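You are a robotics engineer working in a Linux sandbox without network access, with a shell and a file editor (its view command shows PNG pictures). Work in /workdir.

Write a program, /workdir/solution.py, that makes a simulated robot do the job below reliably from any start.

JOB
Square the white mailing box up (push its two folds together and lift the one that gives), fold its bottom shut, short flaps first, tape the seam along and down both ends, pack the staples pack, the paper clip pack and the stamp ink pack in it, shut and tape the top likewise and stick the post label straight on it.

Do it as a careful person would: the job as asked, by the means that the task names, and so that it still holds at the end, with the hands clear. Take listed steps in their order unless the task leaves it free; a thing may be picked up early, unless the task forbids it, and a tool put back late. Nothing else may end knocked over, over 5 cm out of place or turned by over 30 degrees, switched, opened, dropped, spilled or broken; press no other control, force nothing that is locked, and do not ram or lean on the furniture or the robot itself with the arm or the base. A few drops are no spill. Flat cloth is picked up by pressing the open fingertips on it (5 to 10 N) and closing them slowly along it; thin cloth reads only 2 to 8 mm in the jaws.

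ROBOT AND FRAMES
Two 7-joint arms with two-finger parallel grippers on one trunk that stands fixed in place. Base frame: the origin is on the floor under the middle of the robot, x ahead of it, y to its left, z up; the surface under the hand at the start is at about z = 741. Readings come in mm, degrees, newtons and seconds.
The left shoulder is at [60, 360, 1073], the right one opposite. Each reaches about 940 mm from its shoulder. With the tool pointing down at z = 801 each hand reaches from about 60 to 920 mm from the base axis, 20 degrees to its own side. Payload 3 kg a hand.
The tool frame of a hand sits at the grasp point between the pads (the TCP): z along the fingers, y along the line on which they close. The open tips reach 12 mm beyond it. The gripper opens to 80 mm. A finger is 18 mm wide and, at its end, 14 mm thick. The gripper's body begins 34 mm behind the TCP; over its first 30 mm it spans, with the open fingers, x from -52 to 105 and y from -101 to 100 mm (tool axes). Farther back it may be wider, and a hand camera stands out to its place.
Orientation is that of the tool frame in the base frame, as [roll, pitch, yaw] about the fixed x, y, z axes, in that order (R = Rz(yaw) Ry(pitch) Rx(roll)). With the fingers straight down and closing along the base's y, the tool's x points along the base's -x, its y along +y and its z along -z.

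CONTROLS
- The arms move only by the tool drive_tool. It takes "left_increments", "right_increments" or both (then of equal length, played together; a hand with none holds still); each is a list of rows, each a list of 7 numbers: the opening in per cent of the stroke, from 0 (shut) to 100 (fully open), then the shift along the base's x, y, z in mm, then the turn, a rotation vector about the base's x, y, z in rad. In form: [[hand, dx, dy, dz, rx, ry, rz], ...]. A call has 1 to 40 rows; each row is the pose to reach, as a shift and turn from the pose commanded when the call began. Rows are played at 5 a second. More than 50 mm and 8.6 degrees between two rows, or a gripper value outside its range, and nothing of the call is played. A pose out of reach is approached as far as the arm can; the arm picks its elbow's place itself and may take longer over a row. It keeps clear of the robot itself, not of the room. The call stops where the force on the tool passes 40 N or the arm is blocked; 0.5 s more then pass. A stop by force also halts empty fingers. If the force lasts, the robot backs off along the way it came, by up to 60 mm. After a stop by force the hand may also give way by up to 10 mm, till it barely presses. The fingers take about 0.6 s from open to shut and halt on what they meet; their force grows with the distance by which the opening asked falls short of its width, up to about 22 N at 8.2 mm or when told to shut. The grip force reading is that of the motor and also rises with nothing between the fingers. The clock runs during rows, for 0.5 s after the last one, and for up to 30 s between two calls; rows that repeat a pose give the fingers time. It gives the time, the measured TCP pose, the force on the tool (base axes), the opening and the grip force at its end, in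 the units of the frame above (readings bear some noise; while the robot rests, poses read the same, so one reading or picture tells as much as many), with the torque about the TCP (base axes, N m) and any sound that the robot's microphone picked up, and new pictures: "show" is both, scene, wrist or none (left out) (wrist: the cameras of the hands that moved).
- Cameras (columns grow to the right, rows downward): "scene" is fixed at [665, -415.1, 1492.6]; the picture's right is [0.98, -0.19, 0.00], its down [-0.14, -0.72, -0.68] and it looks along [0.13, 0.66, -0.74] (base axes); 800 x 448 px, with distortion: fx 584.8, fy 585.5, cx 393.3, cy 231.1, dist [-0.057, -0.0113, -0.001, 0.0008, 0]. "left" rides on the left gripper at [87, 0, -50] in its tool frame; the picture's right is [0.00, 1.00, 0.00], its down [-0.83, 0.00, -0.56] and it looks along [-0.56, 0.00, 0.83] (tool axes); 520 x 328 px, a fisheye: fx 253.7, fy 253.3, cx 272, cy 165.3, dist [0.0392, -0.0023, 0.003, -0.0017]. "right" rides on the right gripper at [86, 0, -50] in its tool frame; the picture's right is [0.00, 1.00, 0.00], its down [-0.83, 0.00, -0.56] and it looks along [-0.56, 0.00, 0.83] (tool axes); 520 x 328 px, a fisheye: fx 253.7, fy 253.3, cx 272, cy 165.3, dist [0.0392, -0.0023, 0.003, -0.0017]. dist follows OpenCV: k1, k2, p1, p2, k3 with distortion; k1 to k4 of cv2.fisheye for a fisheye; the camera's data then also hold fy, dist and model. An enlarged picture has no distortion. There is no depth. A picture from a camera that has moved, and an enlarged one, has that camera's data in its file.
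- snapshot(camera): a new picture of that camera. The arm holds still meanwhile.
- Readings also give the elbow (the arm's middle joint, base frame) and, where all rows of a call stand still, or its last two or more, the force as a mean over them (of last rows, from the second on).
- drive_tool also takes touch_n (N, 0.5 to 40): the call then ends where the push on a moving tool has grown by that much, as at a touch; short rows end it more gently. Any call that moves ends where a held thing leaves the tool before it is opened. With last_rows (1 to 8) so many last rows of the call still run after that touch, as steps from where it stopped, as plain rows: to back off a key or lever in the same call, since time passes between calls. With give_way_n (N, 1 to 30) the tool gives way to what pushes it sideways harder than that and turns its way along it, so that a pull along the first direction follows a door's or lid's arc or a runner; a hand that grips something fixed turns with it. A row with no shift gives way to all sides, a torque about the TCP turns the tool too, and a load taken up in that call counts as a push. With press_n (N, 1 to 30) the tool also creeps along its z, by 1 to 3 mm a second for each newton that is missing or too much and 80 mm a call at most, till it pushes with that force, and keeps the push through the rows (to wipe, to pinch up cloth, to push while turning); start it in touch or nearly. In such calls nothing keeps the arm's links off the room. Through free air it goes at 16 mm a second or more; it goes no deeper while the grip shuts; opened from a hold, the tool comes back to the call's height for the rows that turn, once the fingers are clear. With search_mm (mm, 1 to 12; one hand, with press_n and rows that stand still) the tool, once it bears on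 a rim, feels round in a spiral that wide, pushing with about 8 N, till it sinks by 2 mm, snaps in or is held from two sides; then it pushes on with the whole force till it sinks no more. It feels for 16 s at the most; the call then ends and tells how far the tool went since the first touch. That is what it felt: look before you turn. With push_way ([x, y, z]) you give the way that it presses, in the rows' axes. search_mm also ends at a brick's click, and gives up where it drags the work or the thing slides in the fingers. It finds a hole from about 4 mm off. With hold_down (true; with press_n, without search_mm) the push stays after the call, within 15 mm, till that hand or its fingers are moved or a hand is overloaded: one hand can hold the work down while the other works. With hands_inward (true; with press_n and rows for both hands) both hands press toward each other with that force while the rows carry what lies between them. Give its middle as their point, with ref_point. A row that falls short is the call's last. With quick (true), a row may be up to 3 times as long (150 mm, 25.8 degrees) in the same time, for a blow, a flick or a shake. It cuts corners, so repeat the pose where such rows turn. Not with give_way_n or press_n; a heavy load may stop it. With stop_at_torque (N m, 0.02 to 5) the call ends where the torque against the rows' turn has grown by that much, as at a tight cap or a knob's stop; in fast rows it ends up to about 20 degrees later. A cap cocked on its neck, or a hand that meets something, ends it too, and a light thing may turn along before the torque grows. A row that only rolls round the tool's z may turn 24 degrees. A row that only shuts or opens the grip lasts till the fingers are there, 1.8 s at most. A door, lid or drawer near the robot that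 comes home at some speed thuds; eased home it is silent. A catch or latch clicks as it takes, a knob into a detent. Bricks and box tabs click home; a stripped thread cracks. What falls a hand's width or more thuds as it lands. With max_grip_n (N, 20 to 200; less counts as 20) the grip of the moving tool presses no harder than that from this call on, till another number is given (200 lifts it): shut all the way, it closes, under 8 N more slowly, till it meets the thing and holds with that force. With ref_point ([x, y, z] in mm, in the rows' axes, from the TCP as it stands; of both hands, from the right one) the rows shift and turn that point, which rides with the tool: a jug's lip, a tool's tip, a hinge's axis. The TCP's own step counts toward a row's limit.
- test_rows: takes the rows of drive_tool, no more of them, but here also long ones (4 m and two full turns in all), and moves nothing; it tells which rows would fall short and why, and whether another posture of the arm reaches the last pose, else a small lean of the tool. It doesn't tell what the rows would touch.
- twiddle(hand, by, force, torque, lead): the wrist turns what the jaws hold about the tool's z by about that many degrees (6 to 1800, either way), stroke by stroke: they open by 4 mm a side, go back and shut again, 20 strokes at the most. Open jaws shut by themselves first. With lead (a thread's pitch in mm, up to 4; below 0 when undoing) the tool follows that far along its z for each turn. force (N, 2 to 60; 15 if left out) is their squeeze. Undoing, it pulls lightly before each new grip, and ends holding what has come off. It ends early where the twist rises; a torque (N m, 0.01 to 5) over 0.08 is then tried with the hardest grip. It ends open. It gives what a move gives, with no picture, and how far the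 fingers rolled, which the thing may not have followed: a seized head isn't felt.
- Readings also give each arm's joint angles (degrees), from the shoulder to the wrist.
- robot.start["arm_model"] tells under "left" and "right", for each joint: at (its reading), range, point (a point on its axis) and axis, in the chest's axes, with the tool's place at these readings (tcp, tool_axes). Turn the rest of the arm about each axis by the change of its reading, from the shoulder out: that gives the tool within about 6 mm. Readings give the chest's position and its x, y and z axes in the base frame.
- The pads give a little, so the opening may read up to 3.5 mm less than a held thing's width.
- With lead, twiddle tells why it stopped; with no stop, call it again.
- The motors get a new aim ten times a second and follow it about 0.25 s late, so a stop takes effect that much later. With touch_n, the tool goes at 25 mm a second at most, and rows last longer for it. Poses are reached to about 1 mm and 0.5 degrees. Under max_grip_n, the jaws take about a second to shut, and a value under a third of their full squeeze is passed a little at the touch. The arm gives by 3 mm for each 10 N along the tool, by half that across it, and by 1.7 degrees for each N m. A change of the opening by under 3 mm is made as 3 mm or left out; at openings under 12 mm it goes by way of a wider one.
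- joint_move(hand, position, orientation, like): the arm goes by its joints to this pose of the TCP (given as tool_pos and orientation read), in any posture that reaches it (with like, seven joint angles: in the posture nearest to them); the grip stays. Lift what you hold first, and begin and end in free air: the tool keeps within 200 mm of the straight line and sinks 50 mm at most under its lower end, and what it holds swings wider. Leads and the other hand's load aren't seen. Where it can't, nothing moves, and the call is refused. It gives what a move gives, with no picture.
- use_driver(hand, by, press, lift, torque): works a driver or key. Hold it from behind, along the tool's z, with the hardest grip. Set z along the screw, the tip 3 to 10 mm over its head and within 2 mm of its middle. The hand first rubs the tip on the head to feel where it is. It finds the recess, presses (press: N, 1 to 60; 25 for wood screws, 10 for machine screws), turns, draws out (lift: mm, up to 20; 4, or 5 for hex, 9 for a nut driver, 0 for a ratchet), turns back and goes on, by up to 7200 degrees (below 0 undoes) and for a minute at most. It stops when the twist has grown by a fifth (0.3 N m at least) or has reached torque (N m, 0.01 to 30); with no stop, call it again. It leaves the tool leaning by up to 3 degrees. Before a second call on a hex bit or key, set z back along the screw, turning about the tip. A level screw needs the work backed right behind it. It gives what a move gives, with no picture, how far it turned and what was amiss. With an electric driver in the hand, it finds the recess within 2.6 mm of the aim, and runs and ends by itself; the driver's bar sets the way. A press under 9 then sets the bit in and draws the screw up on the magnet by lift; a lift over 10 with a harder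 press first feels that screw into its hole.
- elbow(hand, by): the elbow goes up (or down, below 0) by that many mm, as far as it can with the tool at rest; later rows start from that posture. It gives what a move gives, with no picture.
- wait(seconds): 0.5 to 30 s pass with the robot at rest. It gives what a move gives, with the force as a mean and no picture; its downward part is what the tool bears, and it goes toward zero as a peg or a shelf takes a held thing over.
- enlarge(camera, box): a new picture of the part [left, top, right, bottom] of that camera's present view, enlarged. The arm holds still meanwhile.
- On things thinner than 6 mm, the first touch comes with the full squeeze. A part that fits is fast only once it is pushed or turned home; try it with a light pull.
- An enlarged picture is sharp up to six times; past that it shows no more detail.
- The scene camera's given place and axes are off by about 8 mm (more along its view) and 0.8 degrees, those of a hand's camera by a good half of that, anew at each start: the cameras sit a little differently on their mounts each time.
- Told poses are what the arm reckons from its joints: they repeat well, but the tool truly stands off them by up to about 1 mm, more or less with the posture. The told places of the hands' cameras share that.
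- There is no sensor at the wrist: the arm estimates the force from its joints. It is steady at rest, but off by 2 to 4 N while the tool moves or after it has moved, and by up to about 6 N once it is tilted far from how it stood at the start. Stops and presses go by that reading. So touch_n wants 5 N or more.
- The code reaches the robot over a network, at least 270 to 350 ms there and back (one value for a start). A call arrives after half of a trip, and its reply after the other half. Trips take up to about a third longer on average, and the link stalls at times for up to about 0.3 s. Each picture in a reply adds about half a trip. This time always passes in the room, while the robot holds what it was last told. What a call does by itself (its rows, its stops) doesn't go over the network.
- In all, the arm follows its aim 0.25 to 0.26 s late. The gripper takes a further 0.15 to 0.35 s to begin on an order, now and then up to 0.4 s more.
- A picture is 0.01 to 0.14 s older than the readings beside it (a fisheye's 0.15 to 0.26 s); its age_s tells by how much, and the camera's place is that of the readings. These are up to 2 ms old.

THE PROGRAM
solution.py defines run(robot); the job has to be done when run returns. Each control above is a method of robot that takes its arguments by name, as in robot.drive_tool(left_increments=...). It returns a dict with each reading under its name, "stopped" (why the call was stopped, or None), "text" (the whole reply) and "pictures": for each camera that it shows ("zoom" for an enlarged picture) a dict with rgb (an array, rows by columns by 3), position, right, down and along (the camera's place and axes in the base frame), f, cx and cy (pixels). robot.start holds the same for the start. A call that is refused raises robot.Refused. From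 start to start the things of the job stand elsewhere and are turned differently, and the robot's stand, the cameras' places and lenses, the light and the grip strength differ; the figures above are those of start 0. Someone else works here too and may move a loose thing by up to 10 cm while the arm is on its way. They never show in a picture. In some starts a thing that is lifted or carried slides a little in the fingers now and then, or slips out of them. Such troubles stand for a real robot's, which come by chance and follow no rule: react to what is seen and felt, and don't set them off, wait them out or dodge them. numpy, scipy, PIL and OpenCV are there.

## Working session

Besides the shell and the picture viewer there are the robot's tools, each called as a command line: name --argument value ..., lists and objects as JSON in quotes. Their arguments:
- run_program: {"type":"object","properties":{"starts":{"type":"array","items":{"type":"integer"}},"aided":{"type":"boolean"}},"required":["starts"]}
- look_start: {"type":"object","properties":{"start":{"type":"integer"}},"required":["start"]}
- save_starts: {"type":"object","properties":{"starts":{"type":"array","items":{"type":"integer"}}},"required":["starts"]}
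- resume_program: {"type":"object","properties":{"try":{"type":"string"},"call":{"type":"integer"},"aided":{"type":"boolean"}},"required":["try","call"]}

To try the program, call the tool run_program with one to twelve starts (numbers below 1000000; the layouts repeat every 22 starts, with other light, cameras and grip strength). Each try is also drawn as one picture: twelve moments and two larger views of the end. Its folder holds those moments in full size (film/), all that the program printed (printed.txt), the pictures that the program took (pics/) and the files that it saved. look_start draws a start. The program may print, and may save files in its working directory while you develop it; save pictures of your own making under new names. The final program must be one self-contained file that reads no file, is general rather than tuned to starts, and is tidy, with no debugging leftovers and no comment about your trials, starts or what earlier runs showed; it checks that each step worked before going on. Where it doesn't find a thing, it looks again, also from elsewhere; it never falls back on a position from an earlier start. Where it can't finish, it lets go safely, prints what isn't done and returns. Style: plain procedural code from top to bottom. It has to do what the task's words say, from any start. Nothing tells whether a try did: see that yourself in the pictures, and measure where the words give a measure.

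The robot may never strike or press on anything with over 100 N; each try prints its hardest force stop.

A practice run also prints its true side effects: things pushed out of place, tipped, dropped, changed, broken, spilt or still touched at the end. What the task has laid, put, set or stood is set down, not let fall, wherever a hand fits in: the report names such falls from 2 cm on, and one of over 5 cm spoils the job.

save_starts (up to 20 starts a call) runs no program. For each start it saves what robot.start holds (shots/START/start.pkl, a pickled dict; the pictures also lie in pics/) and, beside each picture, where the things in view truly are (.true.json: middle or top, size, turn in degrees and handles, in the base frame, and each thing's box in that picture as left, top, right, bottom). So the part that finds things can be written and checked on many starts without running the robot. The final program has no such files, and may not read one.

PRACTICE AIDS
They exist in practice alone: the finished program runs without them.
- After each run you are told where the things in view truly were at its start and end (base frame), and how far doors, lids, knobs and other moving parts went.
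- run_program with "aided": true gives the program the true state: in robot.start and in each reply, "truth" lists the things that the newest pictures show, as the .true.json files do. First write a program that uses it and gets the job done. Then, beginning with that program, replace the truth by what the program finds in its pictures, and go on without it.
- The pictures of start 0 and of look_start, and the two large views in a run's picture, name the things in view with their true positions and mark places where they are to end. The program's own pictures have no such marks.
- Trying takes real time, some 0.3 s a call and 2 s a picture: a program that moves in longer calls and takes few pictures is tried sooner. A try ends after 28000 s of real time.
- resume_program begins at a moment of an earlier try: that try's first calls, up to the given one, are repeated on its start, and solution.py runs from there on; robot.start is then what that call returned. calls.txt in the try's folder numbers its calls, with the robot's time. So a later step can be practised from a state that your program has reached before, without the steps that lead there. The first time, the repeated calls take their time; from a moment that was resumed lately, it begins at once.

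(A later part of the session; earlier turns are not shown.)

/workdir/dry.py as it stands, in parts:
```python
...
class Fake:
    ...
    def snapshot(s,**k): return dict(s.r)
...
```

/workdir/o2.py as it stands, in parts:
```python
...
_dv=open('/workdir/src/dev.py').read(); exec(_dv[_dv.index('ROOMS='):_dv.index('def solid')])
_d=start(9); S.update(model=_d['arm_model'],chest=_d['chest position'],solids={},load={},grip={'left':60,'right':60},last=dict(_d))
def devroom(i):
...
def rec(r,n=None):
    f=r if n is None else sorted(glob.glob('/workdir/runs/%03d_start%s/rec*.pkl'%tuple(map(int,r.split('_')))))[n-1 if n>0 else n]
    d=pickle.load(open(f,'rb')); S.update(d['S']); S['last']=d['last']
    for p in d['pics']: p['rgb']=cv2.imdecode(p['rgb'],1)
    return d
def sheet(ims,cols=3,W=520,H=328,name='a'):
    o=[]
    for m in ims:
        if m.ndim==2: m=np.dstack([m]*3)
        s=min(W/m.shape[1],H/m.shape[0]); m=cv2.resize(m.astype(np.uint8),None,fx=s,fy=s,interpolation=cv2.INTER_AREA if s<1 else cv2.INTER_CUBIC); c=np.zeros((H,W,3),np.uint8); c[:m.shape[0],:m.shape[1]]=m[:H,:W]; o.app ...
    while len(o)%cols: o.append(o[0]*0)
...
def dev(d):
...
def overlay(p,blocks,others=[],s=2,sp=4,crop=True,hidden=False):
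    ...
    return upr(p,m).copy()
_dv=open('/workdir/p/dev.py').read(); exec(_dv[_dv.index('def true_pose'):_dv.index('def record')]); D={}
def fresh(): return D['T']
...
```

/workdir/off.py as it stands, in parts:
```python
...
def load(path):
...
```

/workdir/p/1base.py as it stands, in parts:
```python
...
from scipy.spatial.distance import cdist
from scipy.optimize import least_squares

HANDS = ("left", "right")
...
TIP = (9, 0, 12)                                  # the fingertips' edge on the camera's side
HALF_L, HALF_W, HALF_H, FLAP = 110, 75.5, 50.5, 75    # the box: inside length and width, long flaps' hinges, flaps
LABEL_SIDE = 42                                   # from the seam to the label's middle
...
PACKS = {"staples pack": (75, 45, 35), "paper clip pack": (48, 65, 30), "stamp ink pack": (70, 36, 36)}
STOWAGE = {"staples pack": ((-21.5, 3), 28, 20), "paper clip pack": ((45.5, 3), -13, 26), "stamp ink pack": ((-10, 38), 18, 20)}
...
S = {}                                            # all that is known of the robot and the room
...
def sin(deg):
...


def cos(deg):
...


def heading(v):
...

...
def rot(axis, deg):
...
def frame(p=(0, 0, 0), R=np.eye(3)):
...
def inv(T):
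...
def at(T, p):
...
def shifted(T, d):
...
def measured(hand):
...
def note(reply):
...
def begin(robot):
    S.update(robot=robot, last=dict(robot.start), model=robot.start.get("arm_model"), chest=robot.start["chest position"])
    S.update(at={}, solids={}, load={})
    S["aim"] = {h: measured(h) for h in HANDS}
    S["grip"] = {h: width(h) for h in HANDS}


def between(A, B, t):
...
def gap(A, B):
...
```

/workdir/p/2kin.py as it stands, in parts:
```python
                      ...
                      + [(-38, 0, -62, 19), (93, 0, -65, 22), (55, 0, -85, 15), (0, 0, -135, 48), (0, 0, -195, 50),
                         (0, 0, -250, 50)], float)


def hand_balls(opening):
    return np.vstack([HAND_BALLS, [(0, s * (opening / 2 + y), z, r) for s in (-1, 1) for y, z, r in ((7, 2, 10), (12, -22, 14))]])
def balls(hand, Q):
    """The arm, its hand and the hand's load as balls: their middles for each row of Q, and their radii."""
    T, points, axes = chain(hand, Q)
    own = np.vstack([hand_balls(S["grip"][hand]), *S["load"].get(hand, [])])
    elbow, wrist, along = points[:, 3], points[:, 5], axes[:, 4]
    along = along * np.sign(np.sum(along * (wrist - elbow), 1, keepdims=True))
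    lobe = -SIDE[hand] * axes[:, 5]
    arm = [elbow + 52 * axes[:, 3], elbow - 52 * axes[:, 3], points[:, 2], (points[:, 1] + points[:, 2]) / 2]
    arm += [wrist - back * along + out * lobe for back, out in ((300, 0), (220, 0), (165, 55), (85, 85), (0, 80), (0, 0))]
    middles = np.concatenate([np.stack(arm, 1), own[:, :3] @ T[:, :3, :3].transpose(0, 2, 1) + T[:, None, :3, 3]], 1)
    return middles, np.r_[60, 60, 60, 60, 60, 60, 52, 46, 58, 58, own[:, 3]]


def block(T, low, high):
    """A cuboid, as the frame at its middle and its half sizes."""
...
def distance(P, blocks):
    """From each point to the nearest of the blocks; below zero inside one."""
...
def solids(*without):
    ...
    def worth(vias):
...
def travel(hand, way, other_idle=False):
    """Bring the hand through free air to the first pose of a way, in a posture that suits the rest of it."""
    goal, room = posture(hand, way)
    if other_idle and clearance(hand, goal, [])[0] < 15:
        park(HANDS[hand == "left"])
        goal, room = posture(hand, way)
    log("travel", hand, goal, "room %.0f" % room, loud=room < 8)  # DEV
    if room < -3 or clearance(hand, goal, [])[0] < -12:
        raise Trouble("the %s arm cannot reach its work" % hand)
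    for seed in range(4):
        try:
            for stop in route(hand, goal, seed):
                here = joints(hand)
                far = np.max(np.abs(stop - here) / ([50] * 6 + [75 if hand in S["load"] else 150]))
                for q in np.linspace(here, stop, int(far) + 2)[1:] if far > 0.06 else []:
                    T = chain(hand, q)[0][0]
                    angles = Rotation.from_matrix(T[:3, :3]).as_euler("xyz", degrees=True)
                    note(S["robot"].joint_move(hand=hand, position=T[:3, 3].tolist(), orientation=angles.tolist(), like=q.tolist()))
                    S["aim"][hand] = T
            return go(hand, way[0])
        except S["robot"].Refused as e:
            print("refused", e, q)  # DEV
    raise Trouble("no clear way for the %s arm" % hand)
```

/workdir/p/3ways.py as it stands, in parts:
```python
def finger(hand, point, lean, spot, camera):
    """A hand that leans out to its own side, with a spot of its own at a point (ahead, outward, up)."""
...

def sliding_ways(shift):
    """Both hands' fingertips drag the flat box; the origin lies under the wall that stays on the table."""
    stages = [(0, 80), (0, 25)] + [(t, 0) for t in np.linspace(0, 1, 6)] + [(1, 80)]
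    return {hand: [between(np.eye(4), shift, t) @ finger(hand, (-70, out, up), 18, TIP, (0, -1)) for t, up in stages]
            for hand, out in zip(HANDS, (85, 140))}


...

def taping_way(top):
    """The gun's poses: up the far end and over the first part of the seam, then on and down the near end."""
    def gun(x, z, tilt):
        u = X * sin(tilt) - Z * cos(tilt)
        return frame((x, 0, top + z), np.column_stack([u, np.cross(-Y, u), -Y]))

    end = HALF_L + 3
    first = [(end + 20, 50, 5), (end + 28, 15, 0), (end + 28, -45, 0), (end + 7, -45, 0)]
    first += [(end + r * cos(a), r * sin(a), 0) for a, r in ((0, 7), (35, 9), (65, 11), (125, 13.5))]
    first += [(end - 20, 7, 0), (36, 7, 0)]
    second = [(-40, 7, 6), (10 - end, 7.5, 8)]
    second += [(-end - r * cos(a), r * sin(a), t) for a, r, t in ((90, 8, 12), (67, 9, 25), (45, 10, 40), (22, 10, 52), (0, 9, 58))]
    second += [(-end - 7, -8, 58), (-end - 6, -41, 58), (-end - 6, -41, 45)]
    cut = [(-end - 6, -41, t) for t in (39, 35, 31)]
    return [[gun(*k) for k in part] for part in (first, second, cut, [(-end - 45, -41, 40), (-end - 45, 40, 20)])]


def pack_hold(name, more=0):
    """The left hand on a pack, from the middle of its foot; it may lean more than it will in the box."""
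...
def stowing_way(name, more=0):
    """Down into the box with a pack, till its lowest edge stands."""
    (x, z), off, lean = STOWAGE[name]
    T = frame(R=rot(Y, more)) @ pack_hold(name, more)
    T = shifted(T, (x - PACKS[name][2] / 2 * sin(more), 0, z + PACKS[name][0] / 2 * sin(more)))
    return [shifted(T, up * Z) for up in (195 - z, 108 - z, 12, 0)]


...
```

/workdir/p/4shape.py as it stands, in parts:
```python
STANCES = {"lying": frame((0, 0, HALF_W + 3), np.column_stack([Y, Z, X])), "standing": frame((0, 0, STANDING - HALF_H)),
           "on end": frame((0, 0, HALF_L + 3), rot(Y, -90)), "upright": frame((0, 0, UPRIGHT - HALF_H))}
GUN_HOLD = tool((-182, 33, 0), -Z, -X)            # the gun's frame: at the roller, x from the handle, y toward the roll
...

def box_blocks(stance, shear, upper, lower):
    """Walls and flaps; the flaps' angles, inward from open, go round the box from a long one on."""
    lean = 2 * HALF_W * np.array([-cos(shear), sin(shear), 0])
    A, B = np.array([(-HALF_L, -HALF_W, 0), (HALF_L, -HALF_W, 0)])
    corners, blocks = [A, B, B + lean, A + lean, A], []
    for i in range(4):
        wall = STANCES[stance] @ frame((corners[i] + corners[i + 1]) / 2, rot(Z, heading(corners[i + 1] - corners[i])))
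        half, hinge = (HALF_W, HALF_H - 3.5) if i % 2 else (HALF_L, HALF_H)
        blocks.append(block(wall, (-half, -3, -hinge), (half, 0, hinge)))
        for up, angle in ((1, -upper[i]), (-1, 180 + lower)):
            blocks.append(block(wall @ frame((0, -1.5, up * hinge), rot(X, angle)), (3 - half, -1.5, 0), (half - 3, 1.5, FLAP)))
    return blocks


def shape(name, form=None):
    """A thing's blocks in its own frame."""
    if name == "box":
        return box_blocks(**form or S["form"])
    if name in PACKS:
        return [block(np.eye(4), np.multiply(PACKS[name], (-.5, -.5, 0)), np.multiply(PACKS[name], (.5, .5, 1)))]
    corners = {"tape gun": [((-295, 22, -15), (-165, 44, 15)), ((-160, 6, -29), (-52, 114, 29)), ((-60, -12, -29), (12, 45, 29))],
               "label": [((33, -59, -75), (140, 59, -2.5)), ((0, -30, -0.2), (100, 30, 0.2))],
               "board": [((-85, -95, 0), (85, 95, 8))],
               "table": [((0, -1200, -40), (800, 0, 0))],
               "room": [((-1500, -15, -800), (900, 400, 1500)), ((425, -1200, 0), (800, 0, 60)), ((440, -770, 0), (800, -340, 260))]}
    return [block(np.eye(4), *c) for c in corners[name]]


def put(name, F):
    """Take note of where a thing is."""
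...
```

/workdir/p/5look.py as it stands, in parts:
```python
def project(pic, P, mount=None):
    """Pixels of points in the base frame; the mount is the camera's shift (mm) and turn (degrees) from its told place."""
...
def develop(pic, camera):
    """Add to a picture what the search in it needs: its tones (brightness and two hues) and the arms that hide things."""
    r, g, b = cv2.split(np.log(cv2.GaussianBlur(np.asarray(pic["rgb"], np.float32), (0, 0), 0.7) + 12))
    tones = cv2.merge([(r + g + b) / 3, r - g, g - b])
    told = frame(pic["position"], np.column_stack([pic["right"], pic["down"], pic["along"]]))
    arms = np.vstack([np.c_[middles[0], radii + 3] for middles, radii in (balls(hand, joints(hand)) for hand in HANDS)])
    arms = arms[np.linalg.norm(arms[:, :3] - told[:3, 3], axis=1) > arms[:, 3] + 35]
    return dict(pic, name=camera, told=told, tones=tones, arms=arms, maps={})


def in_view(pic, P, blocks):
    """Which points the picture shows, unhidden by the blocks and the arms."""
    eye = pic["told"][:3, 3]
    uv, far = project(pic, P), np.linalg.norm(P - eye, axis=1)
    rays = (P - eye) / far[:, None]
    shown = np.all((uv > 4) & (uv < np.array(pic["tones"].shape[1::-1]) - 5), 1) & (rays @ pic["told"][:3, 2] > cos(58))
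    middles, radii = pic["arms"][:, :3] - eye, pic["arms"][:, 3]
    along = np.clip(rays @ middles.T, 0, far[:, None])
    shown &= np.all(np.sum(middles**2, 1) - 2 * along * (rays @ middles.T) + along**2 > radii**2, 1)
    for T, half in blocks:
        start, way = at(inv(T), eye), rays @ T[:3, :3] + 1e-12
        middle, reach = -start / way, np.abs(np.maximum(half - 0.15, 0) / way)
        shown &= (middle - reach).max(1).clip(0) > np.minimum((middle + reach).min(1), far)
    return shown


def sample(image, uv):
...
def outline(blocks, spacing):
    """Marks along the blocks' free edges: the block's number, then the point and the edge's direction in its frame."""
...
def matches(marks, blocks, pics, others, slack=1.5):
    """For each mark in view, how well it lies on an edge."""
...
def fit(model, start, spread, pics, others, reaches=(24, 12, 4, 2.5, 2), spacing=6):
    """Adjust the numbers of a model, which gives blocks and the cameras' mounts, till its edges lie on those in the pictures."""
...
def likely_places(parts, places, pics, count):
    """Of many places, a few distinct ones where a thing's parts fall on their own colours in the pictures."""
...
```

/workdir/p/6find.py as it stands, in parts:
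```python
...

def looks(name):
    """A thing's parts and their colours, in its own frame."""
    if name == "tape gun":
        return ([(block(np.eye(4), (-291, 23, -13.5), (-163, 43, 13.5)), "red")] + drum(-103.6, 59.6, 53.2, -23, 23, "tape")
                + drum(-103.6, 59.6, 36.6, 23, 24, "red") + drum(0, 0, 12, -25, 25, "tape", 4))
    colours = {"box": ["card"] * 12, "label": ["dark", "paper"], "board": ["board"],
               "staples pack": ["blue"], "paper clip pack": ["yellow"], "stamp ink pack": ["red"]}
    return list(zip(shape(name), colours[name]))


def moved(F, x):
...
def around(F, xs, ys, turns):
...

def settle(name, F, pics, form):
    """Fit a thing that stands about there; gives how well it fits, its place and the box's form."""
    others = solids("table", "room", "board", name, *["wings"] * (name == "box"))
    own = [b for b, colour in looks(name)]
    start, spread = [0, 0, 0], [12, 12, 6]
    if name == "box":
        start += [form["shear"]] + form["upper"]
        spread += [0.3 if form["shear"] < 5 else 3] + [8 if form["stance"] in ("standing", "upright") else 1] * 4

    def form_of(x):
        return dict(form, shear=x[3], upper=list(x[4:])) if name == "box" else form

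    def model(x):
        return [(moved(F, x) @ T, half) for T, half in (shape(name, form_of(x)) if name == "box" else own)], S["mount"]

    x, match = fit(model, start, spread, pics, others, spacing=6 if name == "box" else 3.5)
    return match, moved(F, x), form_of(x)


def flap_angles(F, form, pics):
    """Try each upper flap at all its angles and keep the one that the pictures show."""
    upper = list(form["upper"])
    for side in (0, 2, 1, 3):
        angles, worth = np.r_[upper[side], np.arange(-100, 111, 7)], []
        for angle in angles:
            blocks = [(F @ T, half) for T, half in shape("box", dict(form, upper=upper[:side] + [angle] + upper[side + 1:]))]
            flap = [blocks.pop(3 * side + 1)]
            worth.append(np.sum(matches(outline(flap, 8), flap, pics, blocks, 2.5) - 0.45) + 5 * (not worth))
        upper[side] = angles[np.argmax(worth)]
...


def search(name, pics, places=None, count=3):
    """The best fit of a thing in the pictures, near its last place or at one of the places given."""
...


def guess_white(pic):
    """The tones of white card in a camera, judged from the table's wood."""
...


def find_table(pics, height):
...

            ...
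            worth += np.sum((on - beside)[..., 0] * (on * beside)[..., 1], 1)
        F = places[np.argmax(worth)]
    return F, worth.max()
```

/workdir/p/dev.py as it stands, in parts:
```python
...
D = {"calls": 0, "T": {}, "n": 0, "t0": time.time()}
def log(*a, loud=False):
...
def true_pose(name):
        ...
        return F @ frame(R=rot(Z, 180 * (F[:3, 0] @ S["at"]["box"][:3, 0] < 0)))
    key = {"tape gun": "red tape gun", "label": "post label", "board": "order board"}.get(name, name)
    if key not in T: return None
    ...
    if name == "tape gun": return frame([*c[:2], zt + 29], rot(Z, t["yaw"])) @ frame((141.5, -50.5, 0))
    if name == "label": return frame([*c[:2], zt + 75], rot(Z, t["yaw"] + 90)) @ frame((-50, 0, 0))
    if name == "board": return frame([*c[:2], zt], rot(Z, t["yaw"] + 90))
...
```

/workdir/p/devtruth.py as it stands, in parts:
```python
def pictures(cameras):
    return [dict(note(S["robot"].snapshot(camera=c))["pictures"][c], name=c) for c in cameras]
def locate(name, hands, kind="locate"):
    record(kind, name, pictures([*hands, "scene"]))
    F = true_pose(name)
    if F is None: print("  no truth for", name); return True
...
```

View /workdir/v/a.png

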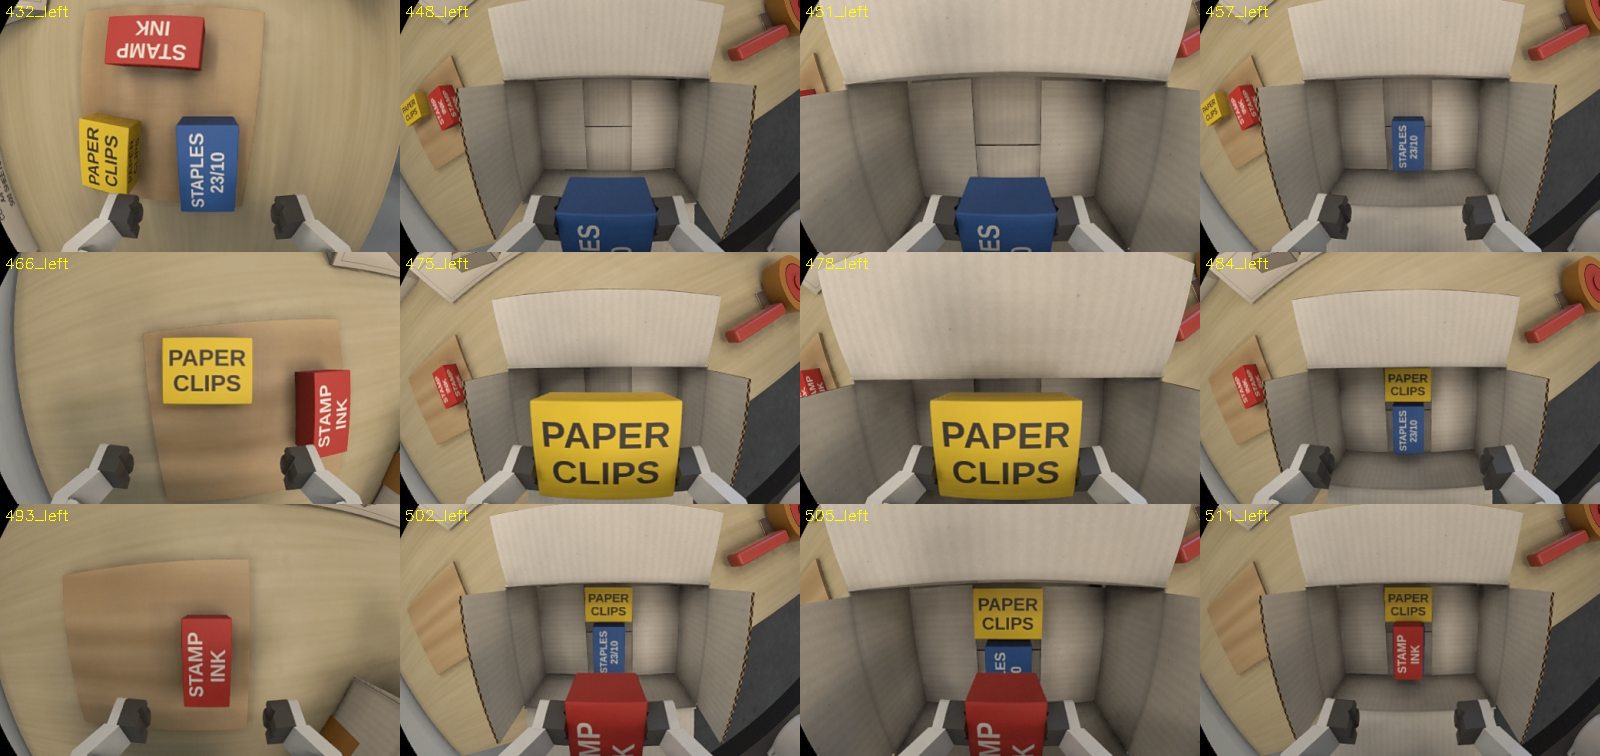

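```bash
cd /workdir && cp -r p p_truth && python3 - <<'E'
import re
def sub(f,a,b,n=1):
    s=open(f).read(); assert s.count(a)>=1,(f,a); assert n==0 or s.count(a)==n,(f,a,s.count(a)); open(f,'w').write(s.replace(a,b))
sub('p/1base.py','from scipy.optimize import least_squares\n','')
sub('p/1base.py','S.update(at={}, solids={}, load={})','S.update(at={}, solids={}, held={})')
sub('p/1base.py','S = {}   ','ENOUGH = 0.42                                     # the share of its edges by which a thing is known\nS = {}   ')
sub('p/2kin.py','''(0, 0, -250, 50)], float)
''','''(0, 0, -250, 50)], float)
LOAD_BALLS = {"tape gun": [(0, 0, 0, 32), (-40, 15, 0, 38), (-106, 60, 0, 60), (-230, 33, 0, 20), (-280, 33, 0, 20)],
              "label": [(0, 0, 55, 45)], **{name: [(0, 0, 17, 42)] for name in PACKS}}
''')
sub('p/2kin.py','''    own = np.vstack([hand_balls(S["grip"][hand]), *S["load"].get(hand, [])])
''','''    name, hold = S["held"].get(hand, (None, None))
    own = np.vstack([hand_balls(S["grip"][hand])] + [(*at(inv(hold), middle), r) for *middle, r in LOAD_BALLS.get(name, [])])
''')
sub('p/2kin.py','hand in S["load"]','hand in S["held"]')
sub('p/3ways.py','''def sliding_ways(shift):
    """Both hands' fingertips drag the flat box; the origin lies under the wall that stays on the table."""
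    stages = [(0, 80), (0, 25)] + [(t, 0) for t in np.linspace(0, 1, 6)] + [(1, 80)]
    return {hand: [between(np.eye(4), shift, t) @ finger(hand, (-70, out, up), 18, TIP, (0, -1)) for t, up in stages]
            for hand, out in zip(HANDS, (85, 140))}
''','''def sliding_ways(aside, goal):
    """Both hands' fingertips drag the flat box aside and on to the goal; the origin lies under the wall that stays on the table."""
    stages = [(np.eye(4), up) for up in (80, 25, 0)] + [(between(aside, goal, t), 0) for t in np.linspace(0, 1, 6)] + [(goal, 80)]
    return {hand: [F @ finger(hand, (-70, out, up), 18, TIP, (0, -1)) for F, up in stages] for hand, out in zip(HANDS, (85, 140))}
''')
sub('p/3ways.py','''def taping_way(top):''','''def raising_way():
    """The gun's poses from lying to hanging. Its head stays on the table at first, or its weight would turn it in the jaws."""
    stages = [(a, 0) for a in range(0, 61, 10)] + [(70, 20), (80, 70)]
    return [frame((182 * (cos(a) - 1), 0, 8 * sin(a) + 28 * (cos(a) - 1) + up), rot(Y, a)) for a, up in stages]


def taping_way(top):''')
sub('p/3ways.py','''    """Down into the box with a pack, till its lowest edge stands."""
    (x, z), off, lean = STOWAGE[name]
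    T = frame(R=rot(Y, more)) @ pack_hold(name, more)
    T = shifted(T, (x - PACKS[name][2] / 2 * sin(more), 0, z + PACKS[name][0] / 2 * sin(more)))
    return''','''    """A pack's poses on its way down into the box, till its lowest edge stands."""
    (x, z), off, lean = STOWAGE[name]
    T = frame((x - PACKS[name][2] / 2 * sin(more), 0, z + PACKS[name][0] / 2 * abs(sin(more))), rot(Y, more))
    return''')
open('p/3ways.py','a').write('''

def smoothing_way(top):
    """The shut left fingers press the label on, from end to end."""
    points = [(33, 40)] + [(x, h) for x in (33, 0, -33) for h in (12, -4, 12)] + [(-33, 60)]
    return [finger("left", (x, LABEL_SIDE + 8, top + h), 20, TIP, (0, 1)) for x, h in points]
''')
s=open('p/4shape.py').read()
s=re.sub(r'GUN_BALLS = .*\n','',s)
s=s.replace('def box_blocks(stance, shear, upper, lower):','def box_blocks(stance, shear, upper, lower, taped):').replace('"""Walls and flaps; the','"""Walls, flaps and tape; the')
s=s.replace('''(half - 3, 1.5, FLAP)))
    return blocks''','''(half - 3, 1.5, FLAP)))
    return blocks + [block(STANCES[stance], (-HALF_L - 3, -24, HALF_H + 1.5), (HALF_L + 3, 24, HALF_H + 2.3))] * taped''')
a=s.index('               "label": [('); b=s.index('    return [block(np.eye(4), *c)')
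s=s[:a]+'''               "label feeder": [((33, -59, -75), (140, 59, -2.5)), ((0, -30, -0.2), (100, 30, 0.2))],
               "label": [((-50, -30, 0), (50, 30, 0.4))],
               "board": [((-85, -95, 0), (85, 95, 8))],
               "table": [((0, -1200, -40), (800, 0, 0))],
               "room": [((-1500, -15, -800), (900, 400, 1500)), ((550, -1200, 0), (800, 0, 60))]}
'''+s[b:]
s=s.replace('''    corners = {"tape gun"''','''    if name == "leaflet":
        return [block(frame(3.5 * Z, rot(Y, 30)), (0, -210, 0), (3, 210, 297))]
    corners = {"tape gun"''')
s+='''

def take(hand, name, hold):
    """Take note that a hand holds a thing; the hold is the tool's pose in the thing's frame."""
    S["solids"].pop(name, None)
    S["held"][hand] = name, hold


def carried():
    return [(measured(hand) @ inv(hold) @ T, half) for hand, (name, hold) in S["held"].items() if name != "label" for T, half in shape(name)]
'''
open('p/4shape.py','w').write(s)
sub('p/5look.py','np.c_[middles[0], radii + 3] for','np.c_[middles[0], radii + 3][:30] for')
sub('p/5look.py','''def in_view(''','''def pictures(cameras):
    return [develop(note(S["robot"].snapshot(camera=camera))["pictures"][camera], camera) for camera in cameras]


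def in_view(''')
sub('p/6find.py','''    colours = {"box": ["card"] * 12, "label": ["dark", "paper"], "board": ["board"],
               "staples pack": ["blue"], "paper clip pack": ["yellow"], "stamp ink pack": ["red"]}
    return list(zip(shape(name), colours[name]))''','''    colours = {"box": ["card"] * 12 + ["tape"], "label feeder": ["dark", "paper"], "label": ["paper"], "leaflet": ["card"],
               "board": ["board"], "staples pack": ["blue"], "paper clip pack": ["yellow"], "stamp ink pack": ["red"]}
    return list(zip(shape(name, form), colours[name]))''')
sub('p/6find.py','def looks(name):','def looks(name, form=None):')
s=open('p/6find.py').read(); a=s.index('def settle'); b=s.index('def flap_angles')
s=s[:a]+'''def all_over(name):
    """Places for a thing all over the table."""
    height, step, turns = {"tape gun": (29, 20, range(-138, -40, 8)), "label feeder": (75, 20, range(-48, 49, 8)),
                           "box": (0, 25, range(-48, 49, 8) if S["form"]["stance"] == "lying" else range(-90, 90, 10)),
                           "leaflet": (0, 20, range(-18, 19, 6)), "board": (0, 20, range(-18, 19, 6))}.get(name, (8, 15, range(0, 180, 20)))
    return around(shifted(S["at"]["table"], height * Z), range(0, 520, step), range(-1200, 0, step), turns)


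def flaps_free(form):
    return form["stance"] in ("standing", "upright") and not form["taped"]


def settle(name, F, pics, form):
    """Fit a thing that stands about there; gives how well it fits, its place and the box's form."""
    others = solids("table", "room", "board", name, *["wings"] * (name == "box")) + carried()
    own = [b for b, colour in looks(name)]
    start, spread = [0, 0, 0], [12, 12, 6]
    if name == "box":
        start += [form["shear"]] + form["upper"]
        spread += [0.3 if form["shear"] < 5 else 5 if form["stance"] == "lying" else 3] + [8 if flaps_free(form) else 1] * 4
    if name in PACKS:
        F = shifted(F, (S["at"]["table"][2, 3] - F[2, 3]) * Z)
        F = shifted(F, 8 * Z * (distance(F[:3, 3], S["solids"].get("board", [])) < 2))

    def form_of(x):
        return dict(form, shear=x[3], upper=list(x[4:])) if name == "box" else form

    def model(x):
        return [(moved(F, x) @ T, half) for T, half in (shape(name, form_of(x)) if name == "box" else own)], S["mount"]

    x, match = fit(model, start, spread, pics, others, spacing=6 if name in ("box", "leaflet") else 3.5)
    return match, moved(F, x), form_of(x)


'''+s[b:]
a=s.index('def search'); b=s.index('def guess_white')
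s=s[:a]+'''def search(name, pics, form, places=None):
    """The best fit of a thing in the pictures, near its last place or at one of the places given."""
    fits = []
    if places is None:
        steps = np.arange(-120, 121, 15)
        fits, places = [settle(name, S["at"][name], pics, form)], around(S["at"][name], steps, steps, range(-40, 41, 8))
    favour = [0.05] * len(fits) + [0] * 4
    fits += [settle(name, F, pics, form) for F in likely_places(looks(name, form), places, pics, 4)]
    match, F, form = fits[np.argmax(np.add(favour, [match for match, F, form in fits]))]
    if name == "box" and flaps_free(form):
        upper = flap_angles(F, form, pics)
        if upper != form["upper"]:
            return settle(name, F, pics, dict(form, upper=upper))
    return match, F, form


def locate(name, pics, places=None, forms=()):
    """Take note of where the pictures show a thing, if they do; the box may have its known form or one of the others."""
    fits = [search(name, pics, dict(S["form"], **form), places) for form in ({}, *forms)]
    match, F, form = max(fits, key=lambda fitted: fitted[0])
    seen(name, pics, fits, places)  # DEV
    if match > ENOUGH:
        S["form"] = form
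        put(name, F)
    return match > ENOUGH


def still_there(name, hands):
    """Whether a thing is where it was; the place of a small one is made more exact."""
    pics = pictures([*hands] + ["scene"] * (name == "box"))
    match, F, form = search(name, pics, S["form"])
    seen(name, pics, [(match, F, form)], kind="check")  # DEV
    there = match > 0.8 * ENOUGH and np.all(np.less(gap(F, S["at"][name]), (8, 4) if name == "box" else (12, 8)))
    if there and name != "box":
        put(name, F)
    return there


def in_hand(hand):
    """See how the hand's load has slid and turned between the pads; gives the hold, or None if the load is gone."""
    name, hold = S["held"][hand]

    def slid(x):
        return hold @ frame((x[0], 0, x[1]), rot(Y, x[2]))

    def model(x):
        return [(measured(hand) @ inv(slid(x)) @ T, half) for (T, half), colour in looks(name)], S["mount"]

    pics = pictures([hand])
    x, match = fit(model, [0, 0, 0], [4, 4, 5], pics, [], (40, 24, 12, 4, 2.5, 2), 2.5)
    held(hand, pics, x, match)  # DEV
    if match < 0.7 * ENOUGH:
        return None
    take(hand, name, slid(x))
    return slid(x)


'''+s[b:]
s=s.replace('''        F = places[np.argmax(worth)]
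    return F, worth.max()
''','''        F = places[np.argmax(worth)]
    log("table", F[:3, 3], heading(F[:, 0]), worth.max())  # DEV
    if worth.max() > 10:
        put("table", F)
        put("room", F)
    return worth.max() > 10


def calibrate(pics, doubt):
    """Fit the cameras' mounts, and their white, to the flat box, whose height is in doubt by that much."""
    F, blocks = S["at"]["box"], shape("box")

    def place(x):
        return F @ frame(x[:3], rot(Z, x[3]))

    def model(x):
        return [(place(x) @ T, half) for T, half in blocks], dict(zip((*HANDS, "scene"), x[4:].reshape(3, 6)))

    spread = [30, 30, doubt, 10] + ([4.5] * 3 + [0.3] * 3) * 2 + [8, 8, 15, 0.6, 0.6, 0.6]
    x, match = fit(model, np.zeros(22), spread, pics, [], (10, 10, 10, 8, 5, 3, 2, 2))
    put("box", place(x))
    each = [matches(outline(blocks, 6), S["solids"]["box"], [pic], []) for pic in pics]
    log("calibrate", x[:4], "%.2f" % match, [(len(m), round(m.mean(), 2)) for m in each if len(m)], x[4:])  # DEV
    if min([match] + [found.mean() for found in each if len(found) > 100]) < ENOUGH:
        return False
    P = at(place(x), [(a, b, 10) for a in range(-100, 101, 20) for b in range(-240, 100, 20)])
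    for camera in S["mount"]:
        tones = np.vstack([sample(pic["tones"], project(pic, P)[None])[0][in_view(pic, P, [])] for pic in pics if pic["name"] == camera])
        if len(tones) > 20:
            S["white"][camera] = np.median(tones, 0)
    for pic in pics:
        pic["maps"].clear()
    return True
''')
open('p/6find.py','w').write(s)
E
cat > t.py <<'E'
exec(open('o2.py').read())
M=pickle.load(open('mounts.pkl','rb'))
for r in ('0','13','7','4'):
  for n in range(1,70):
    try: d=rec('59_'+r,n)
    except: break
    if d['step'] in (6,16) and d['name']=='box' and d['kind']=='check': print(r,n,d['call'])
  print(' '.join(l.strip()[:28] for l in open('runs/059_start%s/calls.txt'%r) if 'snapshot' in l and 215<int(l.split()[0].strip('.:'))<275))
E
head -3 runs/059_start13/calls.txt; cat runs/059_start13/pics/448_left.json; for r in 0 13 7 4; do ls runs/059_start$r/pics | grep right.png | sed 's/.png//' | awk -F_ '$1>200 && $1<300' | tr '\n' ' '; echo; done
```

```text
1 1.6 s joint_move
2 2.6 s drive_tool
3 4.0 s joint_move
{"position": [686.7, -196.0, 1034.8], "right": [-0.6433, -0.7656, 0.0015], "down": [-0.7423, 0.6242, 0.2437], "along": [-0.1875, 0.1557, -0.9698], "f": 253.7, "cx": 272.0, "cy": 165.3, "fy": 253.3, "dist": [0.0392, -0.0023, 0.003, -0.0017], "model": "fisheye", "age_s": 0.228}211_right 223_right 239_right 243_right 249_right 266_right 284_right 
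210_right 222_right 238_right 242_right 251_right 267_right 
212_right 225_right 242_right 246_right 255_right 272_right 
209_right 223_right 239_right 243_right 249_right 265_right 
```

```bash
cd /workdir && python3 - <<'E'
s=open('o2.py').read()
s=s.replace("solids={},load={},","solids={},held={},")
s=s.replace("S.update(d['S']); S['last']=d['last']\n","S.update(d['S']); S['last']=d['last']\n    if 'held' not in d['S']:\n        S['held']={}\n        if 'form' in S: S['form']['taped']=S['form']['upper'][0]>85\n        for k in ('at','solids'):\n            if 'label' in S[k]: S[k]['label feeder']=S[k].pop('label')\n        if d['name']=='label': d['name']='label feeder'\n")
s+='''
def seen(*a,**k): pass
def held(*a,**k): D['held']=a
def log(*a,**k): print(*a)
'''
open('o2.py','w').write(s)
s=open('p/dev.py').read().replace('"label": "post label"','"label feeder": "post label", "label": "post label"').replace('    if name == "label": return frame([*c[:2], zt + 75]','    if name == "label": return frame(c, rot(Z, t["yaw"] + 90))\n    if name == "label feeder": return frame([*c[:2], zt + 75]')
open('p/dev.py','w').write(s)
E
cat > t.py <<'E'
exec(open('o2.py').read())
M=pickle.load(open('mounts.pkl','rb')); ims=[]
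def filepic(r,n,c):
    p=json.load(open('runs/059_start%s/pics/%03d_%s.json'%(r,n,c))); p['rgb']=cv2.imread('runs/059_start%s/pics/%03d_%s.png'%(r,n,c))[...,::-1].copy()
    for k in ('position','right','down','along'): p[k]=np.array(p[k],float)
    return p
for r,n,c,name in (('0',249,'right','tape gun'),('13',251,'right','tape gun'),('7',255,'right','tape gun'),('4',249,'right','tape gun'),('13',448,'left','staples pack'),('13',475,'left','paper clip pack'),('13',502,'left','stamp ink pack')):
    d=start(int(r)); S.update(last=dict(d)); S['mount'],S['white']=M[r]
    Mc=inv(develop(d['pictures'][c],c)['told'])@measured(c)
    p=develop(filepic(r,n,c),c); T=p['told']@Mc
    b=hand_balls(22 if c=='right' else PACKS[name][1])[-4:]; p['arms']=np.c_[at(T,b[:,:3]),b[:,3]+3]
    S['last'].update({c+'_tool_pos':T[:3,3],c+'_orientation':Rotation.from_matrix(T[:3,:3]).as_euler('xyz',degrees=True)})
    pictures=lambda cs:[p]; S['held']={c:(name,GUN_HOLD if c=='right' else pack_hold(name))}
    h=in_hand(c); print(r,name,D['held'][2],round(D['held'][3],2))
    ims.append(overlay(p,[(T@inv(S['held'][c][1])@B,hf) for (B,hf),_ in looks(name)],s=2,sp=2.5))
sheet(ims,4,400,400)
E
python3 t.py
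```

```text
0 tape gun [-1.5 -8.5  9.4] 0.19
13 tape gun [ -3.6 -14.1  12. ] 0.15
7 tape gun [ 0.  -8.9 12. ] 0.18
4 tape gun [ 5.   8.5 -9.2] 0.24
13 staples pack [ 1.6 -2.7 -0.3] 0.66
13 paper clip pack [ 1.6 -4.4  4.6] 0.81
13 stamp ink pack [ 3.  -5.1  5.3] 0.72
```

View /workdir/v/a.png

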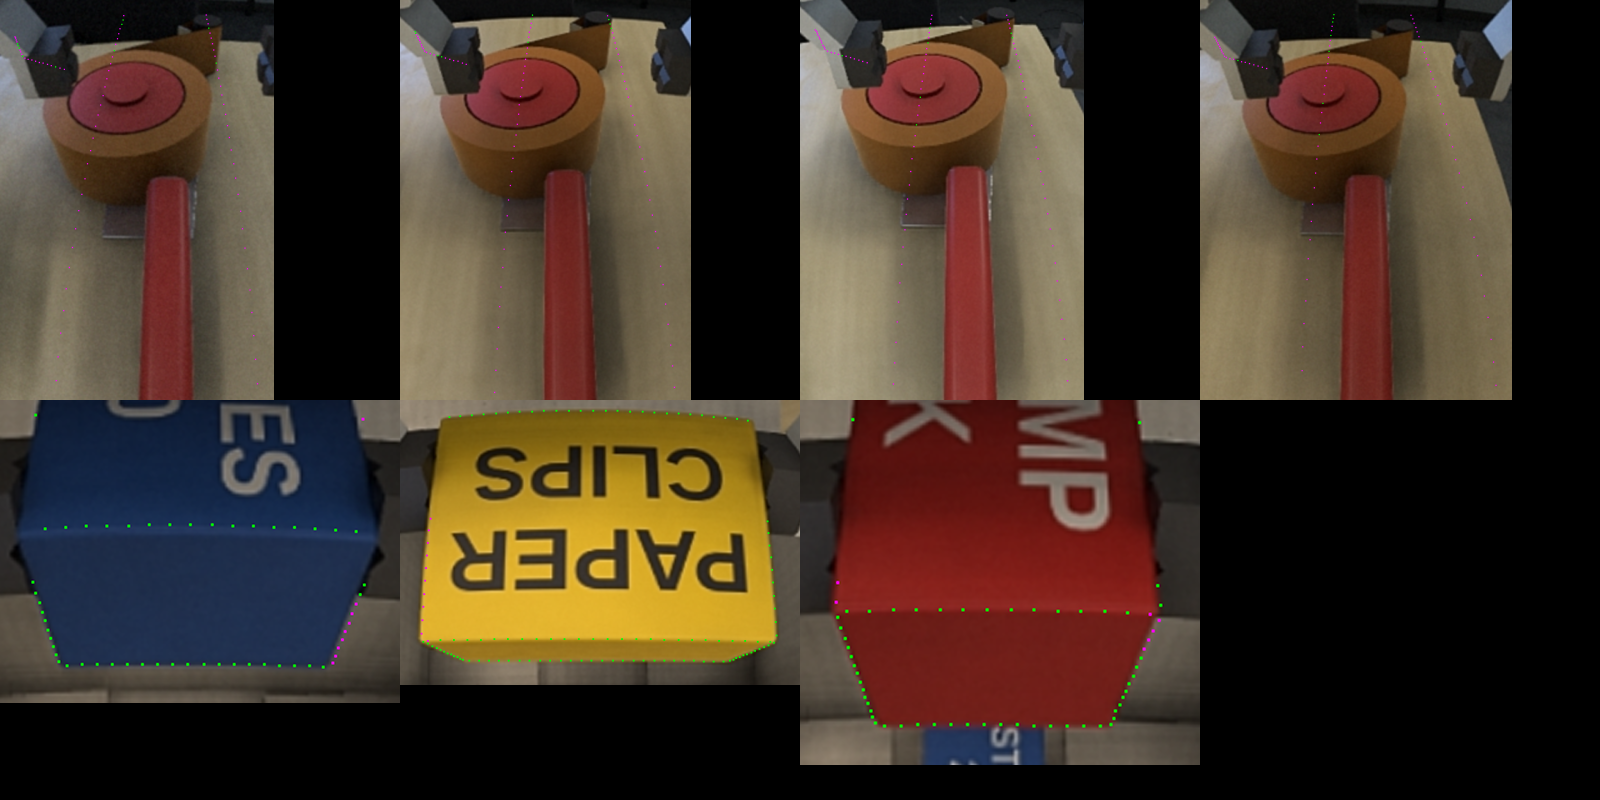

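```bash
cd /workdir && grep -E "^hold|^(staples|paper|stamp).*\] [0-9.]+$" runs/059_start13/printed.txt | cut -c1-100; sed -i "s/('0',249/('0',266/;s/('13',251/('13',267/;s/('7',255/('7',272/;s/('4',249/('4',265/" t.py && python3 t.py
```

```text
hold [ 10.   -1.1   7.5  -6.1   5.  -11.5   1.1 -17.4]
staples pack [-22.   -0.2  22. ] 0
hold [  -2.1 -205.8    7.5 -243.5    5.  -251.7    2.5 -244.6]
paper clip pack [45.5  0.3 19. ] 0
hold [  -6.6 -258.1    7.5 -183.7    5.  -168.3    2.5 -174.9]
stamp ink pack [-10.6   0.2  57. ] 0
0 tape gun [-3.2 -3.7 -0.3] 0.45
13 tape gun [ 1.4 -2.9 -1.1] 0.65
7 tape gun [ 1.8 -3.7  1.6] 0.48
4 tape gun [-2.5 -1.3 -0.1] 0.66
13 staples pack [ 1.6 -2.7 -0.3] 0.66
13 paper clip pack [ 1.6 -4.4  4.6] 0.81
13 stamp ink pack [ 3.  -5.1  5.3] 0.72
```

View /workdir/v/a.png

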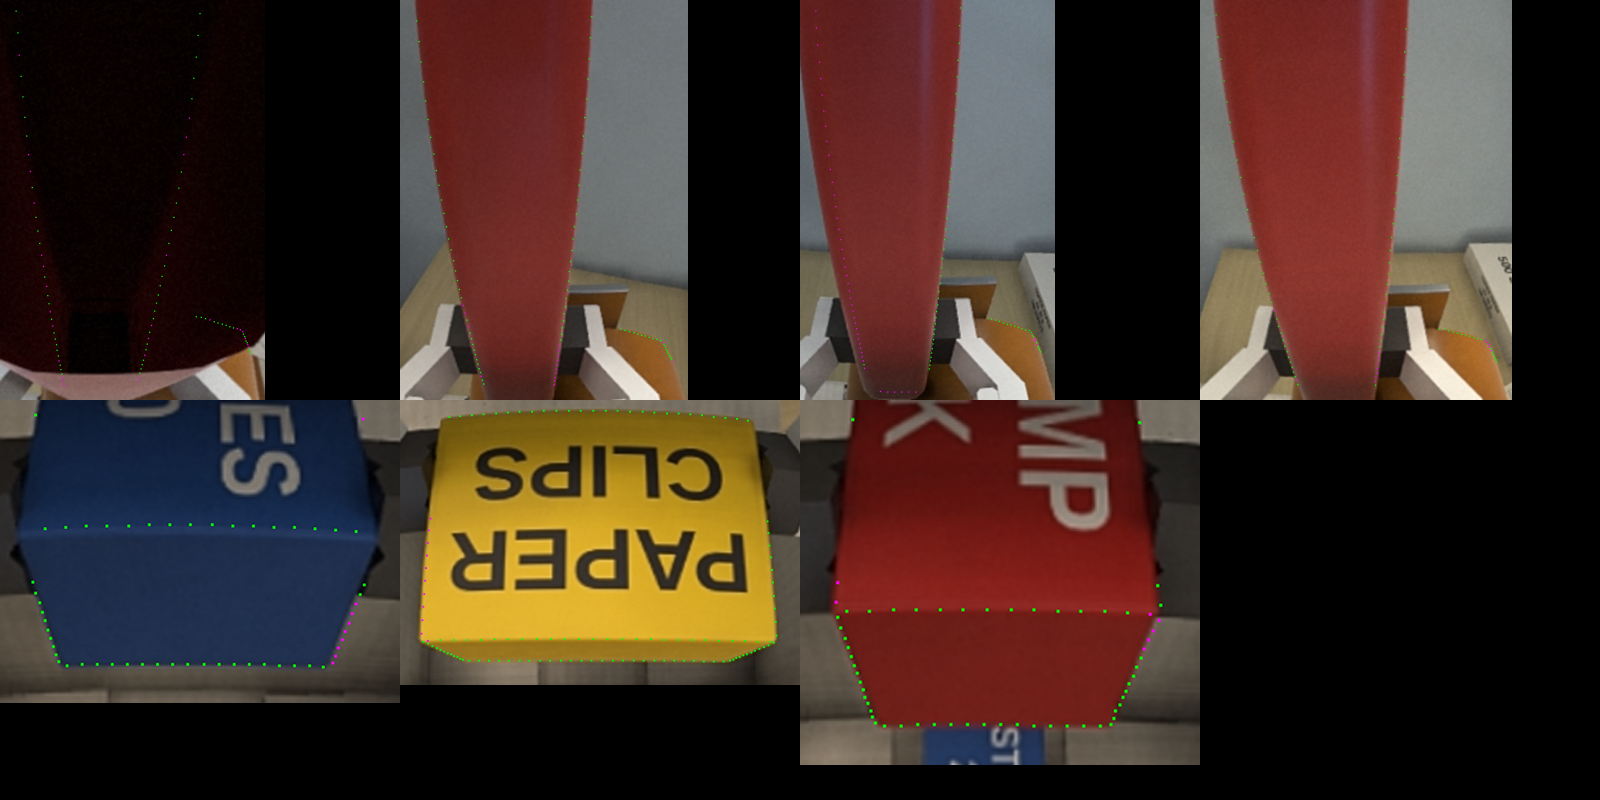

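```bash
cd /workdir && cat > t2.py <<'E'
exec(open('t.py').read().split("for r,n,c,name")[0])
for r,n in (('0',266),('13',267),('7',272),('4',265)):
    c='right'; d=start(int(r)); S.update(last=dict(d)); S['mount'],S['white']=M[r]
    Mc=inv(develop(d['pictures'][c],c)['told'])@measured(c)
    T=develop(filepic(r,n,c),c)['told']@Mc
    for k,c in ((1,'left'),(2,'scene')):
        p=develop(filepic(r,n+k,c),c); p['arms']=p['arms'][:1]*0
        ims.append(overlay(p,[(T@inv(GUN_HOLD)@B,hf) for (B,hf),_ in looks('tape gun')],s=3,sp=2.5,crop=k==2))
sheet(ims,4,400,330)
E
python3 t2.py
```

```text
(no output)
```

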